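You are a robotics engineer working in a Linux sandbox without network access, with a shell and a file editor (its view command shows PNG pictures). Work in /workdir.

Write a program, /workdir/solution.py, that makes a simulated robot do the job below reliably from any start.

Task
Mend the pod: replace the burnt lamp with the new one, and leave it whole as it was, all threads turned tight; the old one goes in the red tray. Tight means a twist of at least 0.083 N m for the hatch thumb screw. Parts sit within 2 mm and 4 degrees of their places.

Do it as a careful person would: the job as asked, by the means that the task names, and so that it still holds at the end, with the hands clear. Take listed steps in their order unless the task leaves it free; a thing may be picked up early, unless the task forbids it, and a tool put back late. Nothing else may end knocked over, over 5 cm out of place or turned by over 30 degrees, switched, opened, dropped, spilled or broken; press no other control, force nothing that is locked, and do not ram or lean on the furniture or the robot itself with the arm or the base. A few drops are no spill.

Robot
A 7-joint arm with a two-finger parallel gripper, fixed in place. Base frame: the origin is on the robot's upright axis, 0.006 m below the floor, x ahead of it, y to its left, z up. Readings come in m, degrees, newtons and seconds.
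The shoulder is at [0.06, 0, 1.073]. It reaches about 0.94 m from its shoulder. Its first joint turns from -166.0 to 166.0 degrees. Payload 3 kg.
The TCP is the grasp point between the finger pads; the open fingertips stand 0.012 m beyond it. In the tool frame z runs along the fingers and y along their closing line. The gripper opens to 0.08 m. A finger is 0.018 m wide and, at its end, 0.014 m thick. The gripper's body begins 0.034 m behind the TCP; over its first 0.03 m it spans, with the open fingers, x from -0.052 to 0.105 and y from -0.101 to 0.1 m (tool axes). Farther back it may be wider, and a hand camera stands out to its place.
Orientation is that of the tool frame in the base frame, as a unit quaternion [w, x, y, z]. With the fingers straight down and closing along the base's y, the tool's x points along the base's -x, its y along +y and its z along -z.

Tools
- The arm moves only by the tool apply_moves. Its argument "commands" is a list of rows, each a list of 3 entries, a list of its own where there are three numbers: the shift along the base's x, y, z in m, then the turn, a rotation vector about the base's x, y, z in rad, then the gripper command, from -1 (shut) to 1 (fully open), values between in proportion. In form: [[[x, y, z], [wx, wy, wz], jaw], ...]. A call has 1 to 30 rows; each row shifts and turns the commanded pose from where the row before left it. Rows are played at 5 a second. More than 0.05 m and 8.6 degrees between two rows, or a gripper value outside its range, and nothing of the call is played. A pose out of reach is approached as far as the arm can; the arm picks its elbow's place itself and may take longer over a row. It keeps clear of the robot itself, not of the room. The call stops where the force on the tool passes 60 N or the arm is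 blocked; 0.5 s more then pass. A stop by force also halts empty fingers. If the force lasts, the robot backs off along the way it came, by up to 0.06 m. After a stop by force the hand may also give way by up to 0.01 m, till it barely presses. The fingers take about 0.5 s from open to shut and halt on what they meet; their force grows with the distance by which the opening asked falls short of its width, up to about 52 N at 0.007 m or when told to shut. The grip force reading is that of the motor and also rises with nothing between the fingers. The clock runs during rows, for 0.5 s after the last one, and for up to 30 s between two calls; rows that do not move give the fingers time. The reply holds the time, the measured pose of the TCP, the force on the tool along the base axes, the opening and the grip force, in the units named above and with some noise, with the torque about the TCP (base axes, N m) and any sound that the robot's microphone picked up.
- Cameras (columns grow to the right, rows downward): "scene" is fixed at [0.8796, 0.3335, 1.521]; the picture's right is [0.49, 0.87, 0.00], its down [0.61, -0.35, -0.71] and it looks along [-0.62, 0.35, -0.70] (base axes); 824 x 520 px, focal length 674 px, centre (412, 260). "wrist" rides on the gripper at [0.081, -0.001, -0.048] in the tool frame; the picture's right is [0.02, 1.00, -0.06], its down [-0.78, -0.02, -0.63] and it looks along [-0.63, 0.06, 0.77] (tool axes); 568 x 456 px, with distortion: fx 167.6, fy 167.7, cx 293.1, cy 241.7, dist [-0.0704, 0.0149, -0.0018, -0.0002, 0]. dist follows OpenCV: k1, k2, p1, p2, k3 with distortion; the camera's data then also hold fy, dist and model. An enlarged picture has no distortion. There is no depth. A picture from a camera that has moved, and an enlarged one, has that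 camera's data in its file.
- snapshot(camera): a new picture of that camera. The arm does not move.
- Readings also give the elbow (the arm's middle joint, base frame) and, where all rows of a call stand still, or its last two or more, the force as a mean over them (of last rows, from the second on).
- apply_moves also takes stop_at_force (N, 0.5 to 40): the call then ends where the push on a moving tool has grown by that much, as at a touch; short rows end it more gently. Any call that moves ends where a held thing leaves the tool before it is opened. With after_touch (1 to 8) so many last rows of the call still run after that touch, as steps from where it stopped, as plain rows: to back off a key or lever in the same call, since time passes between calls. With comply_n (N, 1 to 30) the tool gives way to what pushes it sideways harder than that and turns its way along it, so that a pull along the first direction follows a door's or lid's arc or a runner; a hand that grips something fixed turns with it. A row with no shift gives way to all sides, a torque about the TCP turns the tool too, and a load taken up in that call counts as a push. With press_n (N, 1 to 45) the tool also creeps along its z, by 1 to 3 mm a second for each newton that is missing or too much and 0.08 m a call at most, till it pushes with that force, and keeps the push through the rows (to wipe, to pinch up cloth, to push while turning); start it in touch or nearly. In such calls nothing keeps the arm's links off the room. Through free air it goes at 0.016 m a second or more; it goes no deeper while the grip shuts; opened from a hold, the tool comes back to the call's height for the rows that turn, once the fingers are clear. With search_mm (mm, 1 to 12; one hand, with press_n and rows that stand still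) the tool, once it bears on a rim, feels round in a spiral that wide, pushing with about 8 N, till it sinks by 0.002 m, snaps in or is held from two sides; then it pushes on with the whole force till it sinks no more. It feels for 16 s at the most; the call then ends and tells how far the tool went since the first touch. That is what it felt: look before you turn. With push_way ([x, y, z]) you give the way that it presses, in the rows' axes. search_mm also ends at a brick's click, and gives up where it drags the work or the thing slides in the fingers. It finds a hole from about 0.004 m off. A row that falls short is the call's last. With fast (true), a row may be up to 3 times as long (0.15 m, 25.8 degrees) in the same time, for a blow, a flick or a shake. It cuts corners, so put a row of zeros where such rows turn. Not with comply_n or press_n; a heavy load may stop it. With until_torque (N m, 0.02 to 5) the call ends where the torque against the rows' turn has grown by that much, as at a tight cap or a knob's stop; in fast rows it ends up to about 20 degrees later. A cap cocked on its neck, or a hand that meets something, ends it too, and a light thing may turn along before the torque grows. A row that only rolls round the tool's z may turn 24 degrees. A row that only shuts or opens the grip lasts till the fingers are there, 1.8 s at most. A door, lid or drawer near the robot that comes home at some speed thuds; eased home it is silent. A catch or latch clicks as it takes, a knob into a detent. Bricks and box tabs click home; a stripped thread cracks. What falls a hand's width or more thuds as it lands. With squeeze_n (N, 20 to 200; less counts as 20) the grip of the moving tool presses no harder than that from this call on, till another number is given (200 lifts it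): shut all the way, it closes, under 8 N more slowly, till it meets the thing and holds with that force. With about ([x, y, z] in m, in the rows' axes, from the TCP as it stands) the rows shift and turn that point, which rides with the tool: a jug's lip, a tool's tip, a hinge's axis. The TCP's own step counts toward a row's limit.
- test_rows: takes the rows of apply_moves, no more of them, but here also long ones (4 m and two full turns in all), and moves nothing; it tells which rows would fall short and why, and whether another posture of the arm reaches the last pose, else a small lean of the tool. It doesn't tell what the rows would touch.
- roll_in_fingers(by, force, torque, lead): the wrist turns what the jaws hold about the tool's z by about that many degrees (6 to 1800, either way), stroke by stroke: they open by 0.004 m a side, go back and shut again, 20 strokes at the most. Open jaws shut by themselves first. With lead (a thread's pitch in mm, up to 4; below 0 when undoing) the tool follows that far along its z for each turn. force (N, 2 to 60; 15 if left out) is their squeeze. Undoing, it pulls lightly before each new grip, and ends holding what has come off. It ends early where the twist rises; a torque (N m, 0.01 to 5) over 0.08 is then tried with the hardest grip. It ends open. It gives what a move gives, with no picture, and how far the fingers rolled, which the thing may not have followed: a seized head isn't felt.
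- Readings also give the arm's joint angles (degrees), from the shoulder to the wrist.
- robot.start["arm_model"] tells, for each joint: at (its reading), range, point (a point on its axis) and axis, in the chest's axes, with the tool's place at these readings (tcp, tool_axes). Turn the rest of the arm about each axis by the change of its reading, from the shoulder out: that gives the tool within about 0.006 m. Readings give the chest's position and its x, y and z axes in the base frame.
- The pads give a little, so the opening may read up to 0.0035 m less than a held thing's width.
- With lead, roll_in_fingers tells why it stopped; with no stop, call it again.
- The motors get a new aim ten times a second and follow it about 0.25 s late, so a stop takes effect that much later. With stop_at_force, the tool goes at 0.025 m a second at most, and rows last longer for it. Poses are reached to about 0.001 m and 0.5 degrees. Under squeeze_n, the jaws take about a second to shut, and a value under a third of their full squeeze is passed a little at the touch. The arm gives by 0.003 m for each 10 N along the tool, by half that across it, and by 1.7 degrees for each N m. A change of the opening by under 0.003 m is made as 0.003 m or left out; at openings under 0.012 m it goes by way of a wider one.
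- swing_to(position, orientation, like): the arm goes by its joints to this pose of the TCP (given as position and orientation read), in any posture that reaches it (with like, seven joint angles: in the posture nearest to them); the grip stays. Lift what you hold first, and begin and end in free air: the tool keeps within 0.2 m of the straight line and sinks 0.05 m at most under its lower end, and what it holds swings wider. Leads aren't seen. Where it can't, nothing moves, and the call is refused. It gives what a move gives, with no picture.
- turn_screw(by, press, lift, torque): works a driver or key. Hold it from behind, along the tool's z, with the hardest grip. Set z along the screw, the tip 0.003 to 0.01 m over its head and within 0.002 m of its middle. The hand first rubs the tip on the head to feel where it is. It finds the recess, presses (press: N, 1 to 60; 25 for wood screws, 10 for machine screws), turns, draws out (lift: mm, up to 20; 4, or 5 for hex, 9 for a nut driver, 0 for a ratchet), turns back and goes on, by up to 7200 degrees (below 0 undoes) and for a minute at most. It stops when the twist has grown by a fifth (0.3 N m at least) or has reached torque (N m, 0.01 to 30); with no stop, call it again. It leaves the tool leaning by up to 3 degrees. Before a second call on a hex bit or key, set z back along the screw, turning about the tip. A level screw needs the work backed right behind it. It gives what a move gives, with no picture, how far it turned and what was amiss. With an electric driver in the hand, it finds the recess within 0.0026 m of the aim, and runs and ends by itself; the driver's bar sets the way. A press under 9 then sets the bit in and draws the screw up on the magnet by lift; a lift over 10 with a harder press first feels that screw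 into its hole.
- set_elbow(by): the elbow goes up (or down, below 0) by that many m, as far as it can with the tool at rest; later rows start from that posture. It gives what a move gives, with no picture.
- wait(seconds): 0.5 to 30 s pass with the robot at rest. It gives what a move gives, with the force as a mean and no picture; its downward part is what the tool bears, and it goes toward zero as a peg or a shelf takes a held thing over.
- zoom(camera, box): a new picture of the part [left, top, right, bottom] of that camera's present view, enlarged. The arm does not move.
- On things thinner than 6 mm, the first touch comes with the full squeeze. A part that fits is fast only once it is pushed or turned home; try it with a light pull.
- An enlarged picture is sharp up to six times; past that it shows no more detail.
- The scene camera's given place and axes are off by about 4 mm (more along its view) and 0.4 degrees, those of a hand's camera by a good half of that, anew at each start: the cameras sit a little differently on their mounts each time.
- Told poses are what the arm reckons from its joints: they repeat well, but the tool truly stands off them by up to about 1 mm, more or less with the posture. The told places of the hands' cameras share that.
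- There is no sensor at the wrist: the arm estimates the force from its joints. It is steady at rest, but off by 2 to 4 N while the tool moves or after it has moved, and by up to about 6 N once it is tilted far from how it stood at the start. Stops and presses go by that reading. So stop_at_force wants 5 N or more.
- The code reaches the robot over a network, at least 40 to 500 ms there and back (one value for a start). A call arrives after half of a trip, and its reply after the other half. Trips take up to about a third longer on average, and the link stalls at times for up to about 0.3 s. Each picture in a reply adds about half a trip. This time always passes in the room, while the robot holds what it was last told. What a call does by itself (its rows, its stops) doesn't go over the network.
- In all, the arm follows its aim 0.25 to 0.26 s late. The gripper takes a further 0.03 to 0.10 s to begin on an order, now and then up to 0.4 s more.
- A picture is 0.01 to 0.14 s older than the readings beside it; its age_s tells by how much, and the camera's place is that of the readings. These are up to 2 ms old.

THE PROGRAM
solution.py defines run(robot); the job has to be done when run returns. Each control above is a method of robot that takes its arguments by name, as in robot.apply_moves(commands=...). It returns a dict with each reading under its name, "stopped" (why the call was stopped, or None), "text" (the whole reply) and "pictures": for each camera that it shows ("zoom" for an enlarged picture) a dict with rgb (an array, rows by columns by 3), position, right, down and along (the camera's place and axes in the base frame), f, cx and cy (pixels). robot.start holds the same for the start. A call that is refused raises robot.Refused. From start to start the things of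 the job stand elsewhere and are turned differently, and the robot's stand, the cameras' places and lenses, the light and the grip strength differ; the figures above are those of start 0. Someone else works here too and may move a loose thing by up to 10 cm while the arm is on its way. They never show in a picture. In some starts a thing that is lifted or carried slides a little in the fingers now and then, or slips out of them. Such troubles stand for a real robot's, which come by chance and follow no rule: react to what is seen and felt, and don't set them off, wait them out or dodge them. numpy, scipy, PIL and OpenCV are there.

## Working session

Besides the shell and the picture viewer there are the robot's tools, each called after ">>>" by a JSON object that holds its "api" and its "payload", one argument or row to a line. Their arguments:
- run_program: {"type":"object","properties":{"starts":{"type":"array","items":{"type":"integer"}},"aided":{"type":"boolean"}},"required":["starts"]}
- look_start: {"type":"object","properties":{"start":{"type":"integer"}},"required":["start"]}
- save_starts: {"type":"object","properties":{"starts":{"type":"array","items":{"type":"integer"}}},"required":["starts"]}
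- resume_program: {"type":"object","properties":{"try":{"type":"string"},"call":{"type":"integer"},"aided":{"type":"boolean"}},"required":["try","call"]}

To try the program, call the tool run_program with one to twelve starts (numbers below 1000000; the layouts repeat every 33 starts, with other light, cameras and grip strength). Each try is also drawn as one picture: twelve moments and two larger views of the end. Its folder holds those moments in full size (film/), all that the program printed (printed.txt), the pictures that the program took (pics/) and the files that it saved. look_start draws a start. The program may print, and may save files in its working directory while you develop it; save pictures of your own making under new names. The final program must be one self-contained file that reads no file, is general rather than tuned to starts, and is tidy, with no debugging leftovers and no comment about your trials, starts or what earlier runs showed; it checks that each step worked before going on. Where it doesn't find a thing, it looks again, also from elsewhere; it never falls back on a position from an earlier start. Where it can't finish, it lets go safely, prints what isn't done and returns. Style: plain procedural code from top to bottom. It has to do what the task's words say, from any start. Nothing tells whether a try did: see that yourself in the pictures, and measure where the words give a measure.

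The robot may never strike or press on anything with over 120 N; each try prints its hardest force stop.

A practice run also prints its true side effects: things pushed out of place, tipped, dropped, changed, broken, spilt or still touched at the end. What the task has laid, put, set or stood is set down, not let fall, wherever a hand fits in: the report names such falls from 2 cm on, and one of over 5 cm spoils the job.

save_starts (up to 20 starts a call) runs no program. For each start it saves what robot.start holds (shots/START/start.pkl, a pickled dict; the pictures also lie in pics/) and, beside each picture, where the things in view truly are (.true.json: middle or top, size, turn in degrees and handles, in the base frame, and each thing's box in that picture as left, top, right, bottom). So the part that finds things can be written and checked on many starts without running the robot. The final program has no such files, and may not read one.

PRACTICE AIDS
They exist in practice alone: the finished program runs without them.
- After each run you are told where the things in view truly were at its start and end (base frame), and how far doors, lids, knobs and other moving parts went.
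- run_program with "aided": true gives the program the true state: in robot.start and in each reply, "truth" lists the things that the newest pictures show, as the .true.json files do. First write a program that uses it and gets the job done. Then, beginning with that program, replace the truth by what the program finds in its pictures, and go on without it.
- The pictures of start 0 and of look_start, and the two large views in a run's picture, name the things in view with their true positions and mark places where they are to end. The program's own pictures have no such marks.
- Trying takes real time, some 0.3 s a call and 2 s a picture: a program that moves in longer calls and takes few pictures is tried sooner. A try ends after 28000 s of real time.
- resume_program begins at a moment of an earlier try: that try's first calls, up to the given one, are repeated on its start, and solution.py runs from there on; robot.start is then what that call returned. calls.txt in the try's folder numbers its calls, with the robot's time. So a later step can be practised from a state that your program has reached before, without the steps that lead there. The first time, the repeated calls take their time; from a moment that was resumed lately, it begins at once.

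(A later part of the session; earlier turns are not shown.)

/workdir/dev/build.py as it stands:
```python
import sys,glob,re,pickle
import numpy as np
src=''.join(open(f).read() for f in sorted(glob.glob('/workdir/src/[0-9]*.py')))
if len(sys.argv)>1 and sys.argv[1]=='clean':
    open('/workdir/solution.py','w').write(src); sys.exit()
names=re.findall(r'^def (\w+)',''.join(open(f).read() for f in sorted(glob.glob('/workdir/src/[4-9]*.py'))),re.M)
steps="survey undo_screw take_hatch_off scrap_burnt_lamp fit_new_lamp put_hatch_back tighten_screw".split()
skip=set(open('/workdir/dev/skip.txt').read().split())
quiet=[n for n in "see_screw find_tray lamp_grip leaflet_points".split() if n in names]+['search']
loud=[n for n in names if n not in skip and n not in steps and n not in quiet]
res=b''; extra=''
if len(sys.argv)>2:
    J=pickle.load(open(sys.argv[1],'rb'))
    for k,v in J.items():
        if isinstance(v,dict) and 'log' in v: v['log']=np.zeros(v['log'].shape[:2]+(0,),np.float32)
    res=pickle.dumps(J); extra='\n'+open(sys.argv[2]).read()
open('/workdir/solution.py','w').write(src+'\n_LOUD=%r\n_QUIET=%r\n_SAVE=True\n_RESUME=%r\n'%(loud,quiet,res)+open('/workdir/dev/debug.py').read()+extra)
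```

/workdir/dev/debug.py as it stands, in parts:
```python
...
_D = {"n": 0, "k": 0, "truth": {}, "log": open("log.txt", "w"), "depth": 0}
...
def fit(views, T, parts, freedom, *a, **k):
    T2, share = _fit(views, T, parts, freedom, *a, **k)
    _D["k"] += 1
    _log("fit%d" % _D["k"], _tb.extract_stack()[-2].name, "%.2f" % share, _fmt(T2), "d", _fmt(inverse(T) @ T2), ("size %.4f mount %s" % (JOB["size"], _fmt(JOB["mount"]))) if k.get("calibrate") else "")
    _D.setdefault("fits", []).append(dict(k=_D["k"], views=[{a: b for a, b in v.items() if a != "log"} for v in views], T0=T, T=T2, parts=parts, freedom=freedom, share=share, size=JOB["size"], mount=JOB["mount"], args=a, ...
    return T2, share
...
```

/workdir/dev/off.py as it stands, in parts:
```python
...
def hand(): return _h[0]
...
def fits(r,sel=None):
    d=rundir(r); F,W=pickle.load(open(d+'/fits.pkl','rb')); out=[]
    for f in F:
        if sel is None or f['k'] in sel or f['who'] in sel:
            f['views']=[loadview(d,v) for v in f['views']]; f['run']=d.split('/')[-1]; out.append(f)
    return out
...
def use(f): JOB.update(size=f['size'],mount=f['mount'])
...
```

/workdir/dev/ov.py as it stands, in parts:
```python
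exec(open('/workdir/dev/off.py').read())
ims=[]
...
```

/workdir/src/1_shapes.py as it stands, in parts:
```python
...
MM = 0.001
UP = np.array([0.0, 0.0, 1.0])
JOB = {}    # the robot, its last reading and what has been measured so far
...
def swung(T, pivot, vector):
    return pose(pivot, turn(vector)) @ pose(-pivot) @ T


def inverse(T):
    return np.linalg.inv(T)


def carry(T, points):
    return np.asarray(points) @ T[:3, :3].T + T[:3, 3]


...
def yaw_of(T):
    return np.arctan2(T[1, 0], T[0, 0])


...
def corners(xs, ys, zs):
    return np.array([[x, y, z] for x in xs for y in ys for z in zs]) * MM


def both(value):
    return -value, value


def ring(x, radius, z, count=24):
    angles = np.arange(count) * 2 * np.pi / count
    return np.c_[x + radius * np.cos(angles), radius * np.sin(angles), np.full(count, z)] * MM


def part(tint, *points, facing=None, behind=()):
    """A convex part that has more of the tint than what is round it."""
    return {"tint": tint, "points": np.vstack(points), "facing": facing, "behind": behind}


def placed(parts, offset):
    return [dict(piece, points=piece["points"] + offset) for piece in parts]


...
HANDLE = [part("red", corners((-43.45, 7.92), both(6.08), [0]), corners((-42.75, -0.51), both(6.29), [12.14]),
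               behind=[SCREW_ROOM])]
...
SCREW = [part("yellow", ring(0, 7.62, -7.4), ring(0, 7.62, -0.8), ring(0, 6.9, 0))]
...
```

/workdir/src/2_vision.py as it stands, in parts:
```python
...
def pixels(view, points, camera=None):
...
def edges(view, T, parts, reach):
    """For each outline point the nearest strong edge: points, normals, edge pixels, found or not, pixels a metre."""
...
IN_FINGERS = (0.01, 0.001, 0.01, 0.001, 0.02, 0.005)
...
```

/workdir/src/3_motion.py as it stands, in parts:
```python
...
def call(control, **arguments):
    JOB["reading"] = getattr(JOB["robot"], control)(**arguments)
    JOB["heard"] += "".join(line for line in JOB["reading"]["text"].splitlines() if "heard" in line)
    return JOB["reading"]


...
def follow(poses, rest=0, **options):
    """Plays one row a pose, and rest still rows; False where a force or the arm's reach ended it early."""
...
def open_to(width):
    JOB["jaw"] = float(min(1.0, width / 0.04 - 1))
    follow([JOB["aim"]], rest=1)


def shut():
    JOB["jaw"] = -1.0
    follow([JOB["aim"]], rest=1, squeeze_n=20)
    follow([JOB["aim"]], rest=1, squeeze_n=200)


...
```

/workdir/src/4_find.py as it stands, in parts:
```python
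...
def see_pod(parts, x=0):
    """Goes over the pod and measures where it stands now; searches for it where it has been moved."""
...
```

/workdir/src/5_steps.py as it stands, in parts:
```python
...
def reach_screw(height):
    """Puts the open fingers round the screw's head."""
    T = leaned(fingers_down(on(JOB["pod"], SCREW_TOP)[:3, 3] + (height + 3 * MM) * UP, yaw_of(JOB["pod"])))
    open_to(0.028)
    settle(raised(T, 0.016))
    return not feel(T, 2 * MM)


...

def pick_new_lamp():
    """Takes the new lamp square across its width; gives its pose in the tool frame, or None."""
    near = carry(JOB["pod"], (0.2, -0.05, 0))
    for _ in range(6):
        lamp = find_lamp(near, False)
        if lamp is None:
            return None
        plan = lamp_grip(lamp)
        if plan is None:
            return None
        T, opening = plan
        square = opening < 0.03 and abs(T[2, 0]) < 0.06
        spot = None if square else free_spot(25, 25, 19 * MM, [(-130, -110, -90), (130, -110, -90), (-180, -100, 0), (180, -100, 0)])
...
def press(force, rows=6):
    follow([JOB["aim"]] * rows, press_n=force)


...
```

>>> {"api": "resume_program", "payload": {
  "try": "018_start0",
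  "call": 197,
  "aided": true
}}

```text
start 0: the program ran to its end; ended at 670 s after 61 calls; force stops 0; side effects: the hand isn't clear of ep hatch; picture: runs/020_start0/film.png
truly, at the start (base frame, m): pod hatch middle [0.322, 0.677, 0.82], turned -4.0 degrees; new lamp middle [0.517, 0.602, 0.76], turned 35.0 degrees; hatch thumb screw middle [0.359, 0.674, 0.827], turned 3.0 degrees; red tray top [0.088, 0.696, 0.758], turned -167.0 degrees
truly, at the end (base frame, m): pod hatch middle [0.324, 0.686, 0.82], turned -20.0 degrees; hatch thumb screw middle [0.359, 0.674, 0.826], turned 48.0 degrees; burnt lamp middle [0.083, 0.7, 0.764], turned -40.0 degrees; red tray top [0.084, 0.701, 0.758], turned -167.0 degrees; engine pod middle [0.32, 0.688, 0.79], turned -20.0 degrees; engine pod board middle [0.305, 0.669, 0.757], turned -3.0 degrees; engine pod leaflet middle [0.415, 0.958, 0.878], turned 13.0 degrees; red tray middle [0.084, 0.701, 0.762], turned -167.0 degrees
start hand -5.8 T 0.03 Fz 0.1 w 0.0282 screw 83.0 pod -6.0 
shut hand -5.7 T -0.07 Fz 1.8 w 0.0137 screw 83.0 pod -6.0 
0 hand -8.7 T -0.03 Fz 1.5 w 0.0137 screw 80.0 pod -6.0 
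1 hand -11.5 T 0.09 Fz 1.1 w 0.0137 screw 77.0 pod -6.0 
2 hand -14.4 T -0.08 Fz 0.9 w 0.0137 screw 74.0 pod -6.0 
3 hand -17.4 T -0.03 Fz 1.0 w 0.0137 screw 72.0 pod -6.0 
4 hand -20.5 T 0.06 Fz -0.5 w 0.0137 screw 69.0 pod -6.0 
5 hand -23.7 T 0.04 Fz 0.9 w 0.0137 screw 66.0 pod -7.0 
6 hand -26.5 T 0.05 Fz 0.6 w 0.0137 screw 63.0 pod -9.0 
7 hand -29.5 T 0.18 Fz 0.3 w 0.0137 screw 60.0 pod -10.0 
8 hand -32.6 T -0.03 Fz 0.1 w 0.0137 screw 58.0 pod -13.0 
9 hand -35.5 T -0.03 Fz 0.2 w 0.0137 screw 55.0 pod -14.0 
10 hand -38.4 T -0.02 Fz 0.7 w 0.0137 screw 53.0 pod -16.0 
11 hand -41.4 T 0.01 Fz 1.3 w 0.0137 screw 51.0 pod -18.0 
12 hand -44.4 T 0.03 Fz 1.2 w 0.0137 screw 49.0 pod -19.0 
13 hand -47.6 T -0.08 Fz -1.0 w 0.0136 screw 48.0 pod -20.0 
open hand -47.6 T -0.1 Fz -1.0 w 0.0276 screw 48.0 pod -20.0 
calls 61 sim 669 cpu 0
```

```bash
cd /workdir; cat > dev/x1.py <<'E'
def _after():
    call("wait", seconds=0.5); JOB["aim"] = hand(); JOB["jaw"] = -0.3; JOB["heard"] = ""
    def pr(tag):
        r = JOB["reading"]; JOB["robot"].zoom(camera="wrist", box=[0, 0, 400, 400])
        s, p = _D["truth"]["hatch thumb screw"][1], _D["truth"].get("engine pod", [0, 0])[1]
        print(tag, "hand %.1f" % np.degrees(yaw_of(hand())), "T", r["torque"][2], "Fz", r["ft_force"][2], "screw", s, "pod", p, "rel", s - p, JOB["heard"], (r["stopped"] or "")[:20])
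    def spin(d, n, **k):
        a = JOB["aim"]; follow([swung(a, a[:3, 3], -np.radians(d) * (i + 1) / n * UP) for i in range(n)], **k)
    see_pod(HANDLE); reach_screw(-0.001)
    shut()
    spin(-90, 15); pr("back")
    for tq in (0.03, 0.05, 0.08, 0.1, 0.12, 0.15, 0.2):
        spin(120, 30, until_torque=tq); pr(tq)
        s, p = _D["truth"]["hatch thumb screw"][1], _D["truth"].get("engine pod", [0, 0])[1]
        spin(-((175 - (s - p) + 180) % 360 - 180), 18)
    spin(80, 15)
    press(20); pr("press")
    for k in range(14):
        spin(8, 2, press_n=20); pr(k)
    press(1); open_to(0.028); pr("open")
E
python dev/build.py runs/018_start0/job_165_tighten_screw.pkl dev/x1.py
```

```text
(no output)
```

>>> {"api": "resume_program", "payload": {
  "try": "018_start0",
  "call": 197,
  "aided": true
}}

```text
start 0: the program ran to its end; ended at 715 s after 69 calls; force stops 1, the hardest at 60 N; side effects: the hand isn't clear of ep hatch; picture: runs/021_start0/film.png
truly, at the start (base frame, m): pod hatch middle [0.322, 0.677, 0.82], turned -4.0 degrees; new lamp middle [0.517, 0.602, 0.76], turned 35.0 degrees; hatch thumb screw middle [0.359, 0.674, 0.827], turned 3.0 degrees; red tray top [0.088, 0.696, 0.758], turned -167.0 degrees
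truly, at the end (base frame, m): pod hatch middle [0.332, 0.701, 0.82], turned -39.0 degrees; hatch thumb screw middle [0.361, 0.677, 0.826], turned 21.0 degrees; burnt lamp middle [0.079, 0.703, 0.764], turned -40.0 degrees; red tray top [0.08, 0.705, 0.758], turned -168.0 degrees; engine pod middle [0.329, 0.703, 0.79], turned -39.0 degrees; engine pod board middle [0.3, 0.67, 0.757], turned -4.0 degrees; engine pod leaflet middle [0.415, 0.958, 0.878], turned 13.0 degrees; red tray middle [0.08, 0.705, 0.762], turned -168.0 degrees
back hand 84.2 T 0.02 Fz 0.1 screw 173.0 pod -6.0 rel 179.0  
0.03 hand 64.8 T 0.04 Fz -0.2 screw 154.0 pod -6.0 rel 160.0  stopped in row 7: th
0.05 hand 78.2 T -0.04 Fz 0.6 screw 167.0 pod -6.0 rel 173.0  stopped in row 2: th
0.08 hand 74.9 T -0.13 Fz 0.3 screw 164.0 pod -6.0 rel 170.0  stopped in row 3: th
0.1 hand -10.1 T 0.01 Fz 0.4 screw 79.0 pod -6.0 rel 85.0  stopped in row 24: t
0.12 hand 73.7 T 0.06 Fz -0.1 screw 163.0 pod -6.0 rel 169.0  stopped in row 3: th
0.15 hand -5.2 T -0.14 Fz -0.1 screw 84.0 pod -6.0 rel 90.0  stopped in row 22: t
0.2 hand -9.9 T -0.03 Fz -0.5 screw 79.0 pod -6.0 rel 85.0  stopped in row 23: t
press hand 0.6 T -0.06 Fz 20.7 screw 90.0 pod -6.0 rel 96.0  
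0 hand -7.2 T -0.06 Fz 20.0 screw 82.0 pod -6.0 rel 88.0  
1 hand -15.2 T 0.07 Fz 21.5 screw 75.0 pod -6.0 rel 81.0  
2 hand -23.3 T 0.02 Fz 19.0 screw 71.0 pod -6.0 rel 77.0  
3 hand -31.1 T 0.11 Fz 19.2 screw 70.0 pod -6.0 rel 76.0  
4 hand -39.2 T 0.01 Fz 18.3 screw 64.0 pod -6.0 rel 70.0  
5 hand -47.2 T 0.17 Fz 21.4 screw 59.0 pod -6.0 rel 65.0  
6 hand -54.9 T 0.05 Fz 19.3 screw 55.0 pod -6.0 rel 61.0  
7 hand -62.7 T 0.55 Fz 16.6 screw 48.0 pod -12.0 rel 60.0  
8 hand -70.0 T 0.75 Fz 19.8 screw 41.0 pod -20.0 rel 61.0  
9 hand -78.1 T 0.77 Fz 20.9 screw 33.0 pod -27.0 rel 60.0  
10 hand -86.9 T 0.27 Fz 20.3 screw 25.0 pod -35.0 rel 60.0  
11 hand -95.1 T 0.24 Fz 20.2 screw 24.0 pod -36.0 rel 60.0  
12 hand -97.3 T -0.01 Fz 0.5 screw 24.0 pod -36.0 rel 60.0  stopped in row 2: th
13 hand -104.5 T 0.36 Fz 14.0 screw 21.0 pod -39.0 rel 60.0  
open hand -105.2 T -0.07 Fz 0.7 screw 21.0 pod -39.0 rel 60.0  
calls 69 sim 715 cpu 1
```

```bash
cd /workdir; cat > /tmp/t4.py <<'E'
exec(open('/workdir/dev/off.py').read())
F=[f for r in ('018_start0','018_start1','018_start14') for f in fits(r,['find_lamp','pick_new_lamp']) if f['parts'][0]['tint']=='green' and f['share']>.6 and len(f['parts'])>1]
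for r0,r1,z1,r2,z2 in [(2.7,2.3,13.6,1.2,14.7),(2.7,2.3,14.3,1.2,15.7),(2.7,2.3,14.6,1.2,16.2),(2.7,2.3,15,1.2,16.7),(2.7,2.0,14.3,1.4,16.2),(2.6,2.0,14.3,1.4,16.2),(2.6,2.0,14.3,1.4,15.8),(2.7,2.0,14.3,1.4,15.8),(2.7,2.0,14.3,1.4,15.4)]:
    B=[part("sky", ring(x, r0, 12.25, 12), ring(x, r1, z1, 12), ring(x, r2, z2, 12)) for x in (-10.61, 0, 10.61)]
    E=[]
    for f in F:
        use(f)
        for v in f['views']:
            S,N,Q,ok,sc=edges(v,f['T'],B,.001); E.append(np.minimum(1,np.abs(((pixels(v,carry(f['T'],S))-Q)*N).sum(1))/sc*1e3))
    print(r0,r1,z1,r2,z2,np.concatenate(E).mean().round(3))
F=[f for r in ('018_start0','018_start1','018_start14') for f in fits(r,[39,40])]
for z in (11.6,11.1,10.8):
  for w in (24,23.7):
    SH=[part("pale", corners(both(56.5), both(13.5), [0]), corners(both(56.5), both(w), (-24.7, -10.6)),behind=[corners((side * 50, side * 60), both(26), (-30, 2)) for side in both(1)])]
    o=[]
    for f in F:
        use(f); T,s=fit(f['views'],f['T0'],HANDLE+SH+placed(SCREW,np.array([37,0,z])*MM),IN_FINGERS); D=inverse(f['T0'])@T
        o.append('%.1f,%.1f,%.1f(%.2f)'%(D[0,3]*1e3,D[2,3]*1e3,np.degrees(-D[2,0]),s))
    print(z,w,*o)
E
python /tmp/t4.py; dev/lg 018_start1 "> fit_new" "> in_hand" | grep -E "search|fit|TRUE new|TOUCH|< " | cut -c1-130
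```

```text
2.7 2.3 13.6 1.2 14.7 0.303
2.7 2.3 14.3 1.2 15.7 0.192
2.7 2.3 14.6 1.2 16.2 0.142
2.7 2.3 15 1.2 16.7 0.149
2.7 2.0 14.3 1.4 16.2 0.229
2.6 2.0 14.3 1.4 16.2 0.269
2.6 2.0 14.3 1.4 15.8 0.272
2.7 2.0 14.3 1.4 15.8 0.24
2.7 2.0 14.3 1.4 15.4 0.269
11.6 24 0.0,-0.1,0.1(0.70) -0.2,-0.1,-0.2(0.90) -0.2,0.0,0.3(0.79) 0.3,0.2,-0.0(0.82) 0.8,0.3,0.8(0.67) 0.8,-0.1,0.1(0.83)
11.6 23.7 0.2,0.6,0.4(0.76) 0.2,0.3,-0.5(0.90) -0.0,0.2,0.2(0.79) 0.6,0.5,-0.2(0.74) 0.7,0.2,0.9(0.71) 1.1,0.2,-0.2(0.85)
11.1 24 -0.0,-0.2,-0.6(0.73) -0.3,-0.0,-0.5(0.91) -0.1,0.2,-0.0(0.72) 0.2,0.3,-0.3(0.82) 0.9,0.4,0.2(0.69) 0.6,-0.0,-0.1(0.90)
11.1 23.7 0.1,0.7,0.2(0.67) 0.1,0.4,-0.8(0.90) -0.1,0.3,-0.0(0.78) 0.4,0.5,-0.4(0.75) 0.8,0.3,0.2(0.69) 1.0,0.3,-0.4(0.88)
10.8 24 -0.0,-0.2,-1.1(0.75) -0.3,-0.0,-0.6(0.90) -0.1,0.4,-0.3(0.72) 0.2,0.4,-0.5(0.81) 0.9,0.3,-0.3(0.68) 0.6,0.1,-0.3(0.89)
10.8 23.7 0.0,0.8,0.1(0.67) 0.1,0.4,-0.9(0.90) -0.2,0.3,-0.2(0.77) 0.4,0.5,-0.6(0.75) 0.9,0.3,-0.2(0.69) 0.9,0.4,-0.6(0.89)
 > fit_new_lamp #100
 < search ((0.6397 [-69.2 718.9 748.8|-112.1]) (0.5613 [372.1 692.6 748.8|137.5]))
 < search ((0.5898 [-82.6 724.2 740.3|61.7]) (0.5753 [371.0 698.7 740.3|137.9]))
 fit44 find_lamp 0.05 [-64.1 714.6 749.9|-129.9] d [2.0 6.4 1.1|-17.8] 
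 fit45 find_lamp 0.04 [-64.5 715.9 750.2|-132.8] d [-0.7 -1.2 0.3|-2.8] 
 < search ((0.6862 [-69.5 711.6 748.8|-73.4]) (0.6466 [372.6 690.6 748.8|145.0]))
 < search ((0.6070 [-85.6 717.7 740.3|105.4]) (0.6038 [371.8 698.4 740.3|144.7]))
 fit46 find_lamp 0.05 [-68.8 707.9 757.7|-58.4] d [3.7 -0.3 8.9|15.0] 
 fit47 find_lamp 0.04 [-68.7 705.7 751.5|-56.7] d [1.8 -1.1 -6.2|1.7] 
 < search ((0.6058 [-66.8 714.0 748.8|81.1]) (0.5719 [-16.8 778.4 748.8|-12.7]))
 < search ((0.5462 [-75.9 718.6 740.3|81.3]) (0.5110 [-65.5 766.6 740.3|-106.1]))
 fit48 find_lamp 0.29 [-57.5 715.5 757.9|79.0] d [2.9 -9.0 9.1|-2.1] 
 fit49 find_lamp 0.18 [-55.6 725.3 757.8|78.9] d [10.0 -0.0 -0.0|-0.0] 
 < search ((0.5236 [-9.2 775.9 748.8|-2.7]) (0.4669 [-43.3 775.4 748.8|39.2]))
 < search ((0.4616 [-2.4 780.5 740.3|14.9]) (0.4127 [-10.7 714.6 740.3|84.9]))
 fit50 find_lamp 0.29 [-14.3 775.6 746.6|-11.0] d [-5.1 -0.5 -2.2|-8.3] 
 fit51 find_lamp 0.15 [-19.8 776.7 746.7|-11.2] d [-5.7 0.0 0.2|-0.1] 
 < search ((0.7449 [372.0 693.9 748.8|-42.4]) (0.7222 [371.4 693.8 748.8|143.4]))
 < search ((0.7864 [375.9 694.4 740.3|136.4]) (0.7725 [376.2 694.1 740.3|139.3]))
 fit52 find_lamp 0.84 [371.4 693.9 748.9|135.5] d [2.9 3.4 8.7|-0.9] 
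 fit53 find_lamp 0.79 [371.4 693.9 749.3|135.3] d [-0.0 -0.0 0.4|-0.2] 
 < search ((0.7830 [394.6 706.0 748.8|-162.8]) (0.7808 [394.6 706.0 748.8|-105.9]))
 fit54 find_lamp 0.25 [394.1 705.6 748.8|172.9] d [0.6 0.2 -0.0|-24.4] 
 < find_lamp [371.4 693.9 749.3|135.3]
 < lamp_grip ([382.0 684.2 767.6|149.1 -21.6 -2.6] 0.0236)
 < free_spot [74.6 605.8 748.8|-102.4]
 TRUE new lamp [0.364 0.633 0.755] 139.0 0 [0.749 0.762]
 fit55 pick_new_lamp 0.00 [371.4 693.9 749.3|135.3] d [0.0 -0.0 0.0|0.0] 
 < search ((0.8533 [363.4 632.5 748.8|138.8]) (0.8531 [363.4 632.4 748.8|-40.5]))
 < search ((0.8869 [363.2 633.0 740.3|139.0]) (0.8868 [363.3 632.8 740.3|138.8]))
 fit56 find_lamp 0.84 [363.6 632.7 748.8|139.0] d [-0.4 -0.0 8.5|-0.1] 
 fit57 find_lamp 0.78 [363.6 632.7 749.0|138.9] d [-0.0 0.0 0.2|-0.0] 
 < search ((0.3812 [301.1 629.3 748.8|57.8]) (0.3758 [356.3 579.9 748.8|-171.2]))
 fit58 find_lamp 0.10 [303.0 630.0 748.8|57.4] d [1.7 -1.2 -0.0|-0.5] 
 < find_lamp [363.6 632.7 749.0|138.9]
 < lamp_grip ([366.6 630.0 767.6|-41.1 18.7 -0.0] 0.0236)
 < free_spot [74.6 605.8 748.8|-102.4]
 fit59 pick_new_lamp 0.77 [363.3 632.7 749.0|139.0] d [0.2 0.2 -0.0|0.1] 
 TRUE new lamp [0.372 0.625 0.788] 139.0 0 [0.781 0.794]
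 TRUE new lamp [0.074 0.605 0.785] 78.0 0 [0.779 0.792]
 TRUE new lamp [0.075 0.605 0.763] 78.0 0 [0.757 0.77]
 TRUE new lamp [0.074 0.606 0.755] 78.0 0 [0.749 0.762]
 < set_down True
 < search ((0.6969 [74.7 605.8 748.8|76.9]) (0.5619 [-10.4 775.6 748.8|159.0]))
 < search ((0.7554 [73.6 608.6 740.3|-103.7]) (0.5002 [-4.5 780.6 740.3|-24.2]))
 fit60 find_lamp 0.90 [74.0 606.0 748.2|-102.5] d [2.4 1.0 8.0|1.2] 
 fit61 find_lamp 0.79 [74.0 606.0 748.4|-102.4] d [-0.0 0.0 0.2|0.0] 
 < search ((0.7125 [26.8 582.2 748.8|0.7]) (0.7123 [12.8 580.1 748.8|13.5]))
 fit62 find_lamp 0.08 [25.1 580.9 748.8|0.7] d [-1.7 -1.3 0.0|-0.0] 
 < find_lamp [74.0 606.0 748.4|-102.4]
 < lamp_grip ([74.0 606.0 767.6|-102.4] 0.0236)
 fit63 pick_new_lamp 0.82 [74.3 606.5 748.4|-102.5] d [-0.5 0.1 -0.0|-0.1] 
 TRUE new lamp [0.075 0.606 0.755] 77.0 0 [0.749 0.762]
 TRUE new lamp [0.074 0.606 0.791] 77.0 0 [0.784 0.797]
```

```bash
cd /workdir && wc -l src/*.py dev/*.py && cat src/1_shapes.py src/2_vision.py
```

```text
  192 src/1_shapes.py
  211 src/2_vision.py
  143 src/3_motion.py
  271 src/4_find.py
  244 src/5_steps.py
  165 dev/base.py
   17 dev/build.py
   72 dev/debug.py
   16 dev/e1.py
   38 dev/e10.py
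   16 dev/e2.py
   15 dev/e3.py
   21 dev/e4.py
   36 dev/e5.py
   39 dev/e6.py
   14 dev/e7.py
   40 dev/e8.py
   39 dev/e9.py
   69 dev/fit.py
   12 dev/mont.py
   51 dev/off.py
    8 dev/ov.py
   17 dev/rect.py
   14 dev/s1.py
   25 dev/s2.py
   76 dev/shape.py
   20 dev/x1.py
 1881 total
"""Mend the pod: swap its burnt lamp for the new one and close it up again.

Things are found by their colours, then measured by fitting the outlines of
their parts to the pictures. Poses are 4 x 4 matrices in the base frame.
"""
import cv2
import numpy as np
from scipy.ndimage import gaussian_filter1d
from scipy.spatial.transform import Rotation

MM = 0.001
UP = np.array([0.0, 0.0, 1.0])
JOB = {}    # the robot, its last reading and what has been measured so far


# ---------------------------------------------------------------- geometry

def pose(position=(0, 0, 0), rotation=np.eye(3)):
    T = np.eye(4)
    T[:3, :3], T[:3, 3] = rotation, position
    return T


def turn(vector):
    return Rotation.from_rotvec(vector).as_matrix()


def turn_between(A, B):
    return Rotation.from_matrix(B[:3, :3] @ A[:3, :3].T).as_rotvec()


def nudge(step):
    return pose(step[:3], turn(step[3:6]))


def level_pose(position, yaw):
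    return pose(position, turn(yaw * UP))


def raised(T, height):
    return pose(height * UP) @ T


def swung(T, pivot, vector):
    return pose(pivot, turn(vector)) @ pose(-pivot) @ T


def inverse(T):
    return np.linalg.inv(T)


def carry(T, points):
    return np.asarray(points) @ T[:3, :3].T + T[:3, 3]


def length(vectors):
    return np.linalg.norm(vectors, axis=-1)


def yaw_of(T):
    return np.arctan2(T[1, 0], T[0, 0])


def apart(A, B):
    return length(A[:3, 3] - B[:3, 3])


def hidden_by(box, eye, points):
    """Whether the line from the eye to each point passes through the box."""
    way = points - eye + 1e-12
    a, b = (box.min(0) - eye) / way, (box.max(0) - eye) / way
    enter, leave = np.minimum(a, b).max(-1), np.maximum(a, b).min(-1)
    return (enter < leave) & (enter < 1) & (leave > 0)


# ------------------------------------------------------------------ shapes
# Given in mm; their common scale is measured on the pod. The pod's and the
# hatch's origin is the middle of the hatch's top, with x towards the nose.
# The origin of a lamp, the block or the tray is the middle of its foot.

def corners(xs, ys, zs):
    return np.array([[x, y, z] for x in xs for y in ys for z in zs]) * MM


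def both(value):
    return -value, value


def ring(x, radius, z, count=24):
    angles = np.arange(count) * 2 * np.pi / count
    return np.c_[x + radius * np.cos(angles), radius * np.sin(angles), np.full(count, z)] * MM


def part(tint, *points, facing=None, behind=()):
    """A convex part that has more of the tint than what is round it."""
    return {"tint": tint, "points": np.vstack(points), "facing": facing, "behind": behind}


def placed(parts, offset):
    return [dict(piece, points=piece["points"] + offset) for piece in parts]


def band(xs):
    parts = [part("red", corners(xs, both(13.63), [0]), facing=UP)]
    for side in both(1):
        knee = corners(xs, [side * 24.18], [-10.66])
        parts.append(part("red", corners(xs, [side * 13.63], [0]), knee, facing=(0, side * 0.7, 0.7)))
        parts.append(part("red", corners(xs, [side * 24.18], [-38]), knee, facing=(0, side, 0)))
    return parts


TINTS = {"red": (1, -1, 0), "yellow": (0.3, 0.7, -1), "green": (-1, 1, 0), "blue": (-1, 0, 1),
         "sky": (0, -1, 1), "pale": (-0.7, 0, 1), "dark": (-0.33, -0.34, -0.33)}
PAINT = {"white": (220, 210, 180), "brown": (165, 105, 70), "brass": (225, 160, 55),
         "black": (48, 45, 42), "blue": (55, 100, 175), "wood": (200, 160, 108),
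         "green": (42, 130, 62), "bulb": (90, 155, 200), "table": (85, 110, 85),
         "red": (165, 36, 36), "burnt": (58, 38, 30)}

HULL = corners((-112, 108), both(21), (-50, -4))
HULL_ROOM = corners((-136, 126), both(26), (-63, 1))
HANDLE_ROOM = corners((-44, 8), both(7), (1, 13))
SCREW_ROOM = corners((29, 45), both(8), (1, 17))
BANDS = band((65.05, 71.56)) + band((-77.25, -70.87))
STAND = [part("dark", corners((-81.88, 80.93), both(40.12), (-70.8, -62.1)), behind=[HULL_ROOM])]
HANDLE = [part("red", corners((-43.45, 7.92), both(6.08), [0]), corners((-42.75, -0.51), both(6.29), [12.14]),
               behind=[SCREW_ROOM])]
WINDOWS = [part("blue", corners((x, x + 11.29), [side * 24.07], (-22.23, -15.79)), facing=(0, side, 0))
           for side in both(1) for x in -46.63 + 17.34 * np.arange(4)]
POST = [part("dark", ring(36.75, 2.52, -5.31), facing=UP)]
SOCKET = [part("dark", corners(both(17.24), both(6.69), (-7.5, 0))),
          part("yellow", corners(both(9.47), both(1.74), (0, 4.3)), corners(both(7.88), both(0.3), [6.5]))]
SCREW = [part("yellow", ring(0, 7.62, -7.4), ring(0, 7.62, -0.8), ring(0, 6.9, 0))]
LAMP_BODY = corners(both(17.22), both(7.57), (0, 12.25))
NEW_LAMP = [part("green", LAMP_BODY)]
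BULBS = [part("sky", ring(x, 2.7, 12.25, 12), ring(x, 2.3, 13.6, 12), ring(x, 1.2, 14.7, 12))
         for x in (-10.61, 0, 10.61)]
BURNT_LAMP = [part("dark", LAMP_BODY), part("red", LAMP_BODY)]
BLOCK = [part("red", corners(both(11), both(11), (0, 14))), part("dark", ring(0, 2.8, 14), facing=UP)]
SHELL = [part("pale", corners(both(56.5), both(13.5), [0]), corners(both(56.5), both(24), (-24.7, -10.6)),
              behind=[corners((side * 50, side * 60), both(22), (-30, -12)) for side in both(1)])]

SCREW_TOP = np.array([37.0, 0, 12.3]) * MM      # in the pod, screwed home
SEAT = np.array([-15.26, 0, -23.2]) * MM        # the lamp's foot in the pod
BOARD_TOP = np.array([0, 0, -73.2]) * MM        # under the pod
BOARD_THICKNESS = 8.5 * MM
HATCH_DEPTH = 24.7 * MM
HANDLE_WIDTH, LAMP_WIDTH, LAMP_LENGTH = 12.4 * MM, 15.1 * MM, 34.4 * MM
FINGERTIP = 12.7 * MM                           # beyond the TCP
HATCH = HANDLE + WINDOWS + SHELL

# For finding a thing: spots of colour to start from, and points with their paint.
POD_LOOKS = {
    "seeds": [("blue", np.array([116, 0, -14]) * MM)],
    "solid": HULL,
    "marks": [("white", corners((-83, -63, 60, 79), (-8, 0, 8), [0])),
              ("white", corners((-100, 95), (-6, 0, 6), [-3])),
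              ("brown", corners((-74, 68.3), (-8, 0, 8), [0])),
              ("black", corners(np.linspace(-72, 72, 7), both(35), [-62])),
              ("black", corners((-129, -123), both(5), [-13])),
              ("blue", corners((114, 118), both(4), [-15])),
              ("wood", corners(np.linspace(-100, 100, 7), both(52), [-73]))]}
SHUT_POD_LOOKS = {
    "seeds": POD_LOOKS["seeds"] + [("yellow", SCREW_TOP - 3 * MM * UP)],
    "solid": HULL,
    "marks": POD_LOOKS["marks"] + [("white", corners(np.linspace(-50, 50, 6), both(17), [-3])),
                                   ("white", corners((19, 53), [0], [0])),
                                   ("brown", corners(np.linspace(-38, -4, 6), [0], [10])),
                                   ("brass", ring(37, 2, 10, 4))]}


def lamp_looks(ground, burnt):
    body, bulb = ("burnt", "burnt") if burnt else ("green", "bulb")
    return {"seeds": [("dark" if burnt else "green", 8 * MM * UP)],
            "solid": corners(both(17), both(7), (1, 11)),
            "marks": [(body, corners(np.linspace(-14, 14, 7), both(5), [12])),
                      (bulb, corners((-10.6, 0, 10.6), [0], [14])),
                      (ground, corners(np.linspace(-14, 14, 5), both(14), [0])),
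                      (ground, corners(both(23), both(5), [0]))]}


def hatch_looks(ground):
    return {"seeds": [("red", np.array([-19, 0, 8]) * MM), ("yellow", SCREW_TOP - 3 * MM * UP)],
            "solid": corners(both(56), both(22), (-24, -7)),
            "marks": SHUT_POD_LOOKS["marks"][-4:] + [(ground, corners(np.linspace(-50, 50, 5), both(31), [-24.7])),
                                                     (ground, corners(both(68), both(12), [-24.7]))]}


BLOCK_LOOKS = {"seeds": [("red", 10 * MM * UP), ("dark", 14 * MM * UP)],
               "solid": corners(both(11), both(11), (1, 13)),
               "marks": [("brown", corners(both(8), (-8, 0, 8), [14])), ("brown", corners([0], both(8), [14])),
                         ("burnt", corners([0], [0], [14])),
                         ("wood", corners(both(15), both(7), [0])), ("wood", corners(both(7), both(15), [0]))]}


# ---------------------------------------------------------------- pictures

def view_of(picture, on_hand):
    rgb = cv2.GaussianBlur(np.asarray(picture["rgb"], np.float32), (0, 0), 0.8)
    return {"told": pose(picture["position"], np.c_[picture["right"], picture["down"], picture["along"]]),
            "focal": np.array([picture["f"], picture.get("fy", picture["f"])], float),
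            "centre": np.array([picture["cx"], picture["cy"]]) - 0.5,
            "dist": picture.get("dist"),
            "log": np.log(rgb + 12),
            "hand": hand() if on_hand else None,
            "width": JOB["reading"]["width"]}


def camera_of(view):
    return view["told"] if view["hand"] is None else view["told"] @ JOB["mount"]


def pixels(view, points, camera=None):
    seen = carry(inverse(camera_of(view) if camera is None else camera), points)
    flat = seen[..., :2] / np.maximum(seen[..., 2:], 1e-4)
    if view["dist"] is not None:
        square = (flat ** 2).sum(-1, keepdims=True).clip(0, 4)
        flat = flat * (1 + view["dist"][0] * square + view["dist"][1] * square ** 2)
    return flat * view["focal"] + view["centre"]


def on_level(view, uv, height):
    """Where the rays through these pixels come down to that height."""
    bent = flat = (np.asarray(uv, float) - view["centre"]) / view["focal"]
    for _ in range(0 if view["dist"] is None else 12):
        square = (flat ** 2).sum(-1, keepdims=True).clip(0, 4)
        flat = bent / (1 + view["dist"][0] * square + view["dist"][1] * square ** 2)
    camera = camera_of(view)
    way = flat @ camera[:3, :2].T + camera[:3, 2]
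    return camera[:3, 3] + way * ((height - camera[2, 3]) / np.minimum(way[..., 2], -1e-3))[..., None]


def in_picture(view, uv, margin=0):
    rows, columns = view["log"].shape[:2]
    return (uv >= margin).all(-1) & (uv <= [columns - 1 - margin, rows - 1 - margin]).all(-1)


def colours_at(view, uv):
    grid = uv.clip(-10, 5000).astype(np.float32).reshape(-1, uv.shape[-2], 2)
    found = cv2.remap(view["log"], grid, None, cv2.INTER_LINEAR, borderMode=cv2.BORDER_REPLICATE)
    return found.reshape(uv.shape[:-1] + (3,))


def hand_boxes(width):
    """The fingers, the gripper's body and its camera as boxes in the tool frame."""
    half = width / 2 / MM
    pads = [corners(both(9.5), (side * half, side * (half + 15)), (-9, 12.7)) for side in both(1)]
    shanks = [corners(both(10.5), (side * (half + 5), side * (half + 27)), (-34, -5)) for side in both(1)]
    return pads + shanks + [corners(both(30), both(102), (-150, -36)), corners((-52, 0), both(21), (-150, -38)),
                            corners((0, 106), both(24), (-100, -33))]


def behind_hand(view, points):
    if view["hand"] is None:
        return np.zeros(points.shape[:-1], bool)
    to_tool = inverse(view["hand"])
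    eye, points = carry(to_tool, camera_of(view)[:3, 3]), carry(to_tool, points)
    return np.any([hidden_by(box, eye, points) for box in hand_boxes(view["width"] - 1.5 * MM)[:5]], 0)


def spots(view, tint, count=30):
    """The pixels where a patch stands out most by this tint."""
    image = view["log"] @ np.float32(TINTS[tint])
    blurs = [cv2.GaussianBlur(image, (0, 0), sigma) for sigma in (2, 4, 8, 16, 32)]
    best = np.max([fine - coarse for fine, coarse in zip(blurs, blurs[1:])], 0)
    rows, columns = np.nonzero(best == cv2.dilate(best, np.ones((9, 9))))
    order = np.argsort(-best[rows, columns])[:count]
    return np.c_[columns, rows][order]


def likeness(view, looks, places, turns):
    """How well the picture agrees with a thing's paint, for many poses of it (1 at best)."""
    blend = np.array([[0.2, 1, 0], [0.2, -1, 1], [0.2, 0, -1]])
    marks = np.vstack([points for _, points in looks["marks"]]) * JOB["size"]
    paint = np.log([np.add(PAINT[name], 12) for name, points in looks["marks"] for _ in points]) @ blend
    uv = pixels(view, places[..., None, :] + marks @ np.swapaxes(turns, -1, -2))
    eye = (camera_of(view)[:3, 3] - places)[..., None, :] @ turns
    open_to_view = ~hidden_by(looks["solid"] * JOB["size"], eye, marks)
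    weight = (open_to_view & in_picture(view, uv))[..., None] + 1e-9
    found = colours_at(view, uv) @ blend
    found, paint = (weight * (c - (weight * c).sum(-2, keepdims=True) / weight.sum(-2, keepdims=True))
                    for c in (found, paint))
    match = 2 * (found * paint).sum((-1, -2)) / ((found ** 2 + paint ** 2).sum((-1, -2)) + 1e-6)
    return match * np.sqrt(weight.sum((-1, -2)) / np.maximum(open_to_view.sum(-1), 1))


def search(view, looks, heights):
    """Likely poses of an upright thing with its origin at one of the heights: (likeness, pose), best first."""
    turns = turn(np.radians(np.arange(0, 360, 6))[:, None] * UP)
    found = []
    for tint, anchor in looks["seeds"]:
        anchor = anchor * JOB["size"]
        for uv in spots(view, tint):
            places = on_level(view, uv, np.asarray(heights) + anchor[2])[:, None] - turns @ anchor
            score = likeness(view, looks, places, turns)
            i, j = np.unravel_index(score.argmax(), score.shape)
            found.append((score[i, j], pose(places[i, j], turns[j])))
    found.sort(key=lambda item: -item[0])
    return sorted((polish([view], looks, T, 0.0) for _, T in found[:6]), key=lambda item: -item[0])


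def polish(views, looks, T, rise):
    """Shifts and turns a pose a little, and lifts it by up to about rise, to where it looks most alike."""
    dice = np.random.default_rng(0)
    sight = T[:3, 3] - camera_of(views[0])[:3, 3]
    for spread in (1, 1, 0.5, 0.5, 0.25):
        steps = np.vstack([np.zeros(4), dice.normal(0, spread, (300, 4))])
        places = T[:3, 3] + steps[:, :3] * [3 * MM, 3 * MM, 0] + steps[:, 2:3] * rise * sight / sight[2]
        turns = turn((yaw_of(T) + 0.05 * steps[:, 3:]) * UP)
        score = np.mean([likeness(view, looks, places, turns) for view in views], 0)
        T = pose(places[score.argmax()], turns[score.argmax()])
    return score.max(), T


def outline(view, T, piece):
    """Points on the visible outline of a part (in the thing's frame), with their outward normals in the picture."""
    camera, points = camera_of(view), piece["points"] * JOB["size"]
    eye = carry(inverse(T), camera[:3, 3])
    towards = eye - points.mean(0)
    if carry(inverse(camera) @ T, points)[:, 2].min() < 0.01 or (
            piece["facing"] is not None and towards @ piece["facing"] < 0.25 * length(towards)):
        return np.zeros((0, 3)), np.zeros((0, 2))
    uv = pixels(view, carry(T, points))
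    order = cv2.convexHull(uv.astype(np.float32), returnPoints=False)[:, 0]
    samples, normals = [np.zeros((0, 3))], [np.zeros((0, 2))]
    for i, j in zip(order, np.roll(order, -1)):
        side = uv[j] - uv[i]
        if length(side) > 1.5:
            count = int(np.clip(length(side) / 6, 1, 16))
            samples.append(points[i] + (np.arange(count)[:, None] + 0.5) / count * (points[j] - points[i]))
            normals.append(np.tile([side[1], -side[0]] / length(side), (count, 1)))
    samples, normals = np.vstack(samples), np.vstack(normals)
    seen = in_picture(view, pixels(view, carry(T, samples)), 4) & ~behind_hand(view, carry(T, samples))
    for box in piece["behind"]:
        seen &= ~hidden_by(box * JOB["size"], eye, samples)
    return samples[seen], normals[seen]


def edges(view, T, parts, reach):
    """For each outline point the nearest strong edge: points, normals, edge pixels, found or not, pixels a metre."""
    result = []
    for piece in parts:
        samples, normals = outline(view, T, piece)
        if not len(samples):
            continue
        uv = pixels(view, carry(T, samples))
        scale = view["focal"][0] / length(carry(T, samples) - camera_of(view)[:3, 3])
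        span = int(max(4, reach * scale.mean())) + 2
        steps = np.arange(-span, span + 0.1, 0.5)
        profile = colours_at(view, uv[:, None] + normals[:, None] * steps[:, None]) @ np.float32(TINTS[piece["tint"]])
        fall = -6 * gaussian_filter1d(profile, 1.5, order=1, mode="nearest")
        peak = np.argmax((fall * (1 - 0.5 * (steps / span) ** 2))[:, 1:-1], 1) + 1
        before, top, after = (fall[np.arange(len(peak)), peak + k] for k in (-1, 0, 1))
        at = steps[peak] + np.clip(0.25 * (before - after) / np.minimum(before - 2 * top + after, -1e-6), -0.75, 0.75)
        result.append((samples, normals, uv + normals * at[:, None], (top > 0.08) & (np.abs(at) < span - 1), scale))
    return [np.concatenate(column) for column in zip(*result)]


# How freely a fit may shift (m) and turn (rad) a thing along and about its own axes.
FIXED = (1e-7,) * 6
UPRIGHT_SHIFT = (1e-7, 1e-7, 0.01, 1e-6, 1e-6, 1e-6)
IN_FINGERS = (0.01, 0.001, 0.01, 0.001, 0.02, 0.005)
SLIDES = (0.01, 0.01, 1e-6, 1e-6, 1e-6, 0.1)
STANDS = (0.01, 0.01, 0.01, 1e-6, 1e-6, 0.1)
TUMBLES = (0.01, 0.01, 0.01, 0.1, 0.1, 0.1)


def fit(views, T, parts, freedom, reach=4 * MM, calibrate=False):
    """Moves a pose till the parts' outlines lie on the pictures' edges; gives it and the share that then do.

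    With calibrate, the hand camera's seat and the things' size are fitted along with it.
    """
    count = 13 if calibrate else 6
    stiffness = 1 / np.r_[freedom, [0.5 * MM] * 3, [0.001] * 3, 0.01][:count] ** 2
    moved, share = np.zeros(count), 0.0
    for width in np.r_[np.geomspace(reach, 0.7 * MM, 7), 0.7 * MM, 0.7 * MM]:
        slopes, misses, scales, total = [], [], [], 0
        for view in views:
            columns = edges(view, T, parts, width)
            if not columns:
                continue
            total += len(columns[0])
            samples, normals, targets, _, scale = (column[columns[3]] for column in columns)
            tried = []
            for step in np.vstack([np.zeros(13), 1e-6 * np.eye(13)[:count]]):
                uv = pixels(view, carry(T @ nudge(step), samples * (1 + step[12])), camera_of(view) @ nudge(step[6:]))
                tried.append(((uv - targets) * normals).sum(1))
            misses.append(tried[0])
            slopes.append((np.array(tried[1:]) - tried[0]).T / 1e-6)
            scales.append(scale)
        if sum(map(len, misses)) < 8:
            return T, 0.0
        slopes, misses, scales = np.vstack(slopes), np.concatenate(misses), np.concatenate(scales)
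        step = np.zeros(count)
        for k in range(10):
            weighted = slopes.T / (1 + ((misses + slopes @ step) / np.maximum(0.5, width * scales * 0.65 ** k)) ** 2)
            step = -np.linalg.solve(weighted @ slopes + np.diag(stiffness), weighted @ misses + stiffness * moved)
        T = T @ nudge(step)
        moved[:6] += step[:6]
        if calibrate:
            JOB["mount"] = JOB["mount"] @ nudge(step[6:])
            JOB["size"] *= 1 + step[12]
        share = (np.abs(misses + slopes @ step) < np.maximum(1.0, 0.35 * MM * scales)).sum() / total
    return T, share
```

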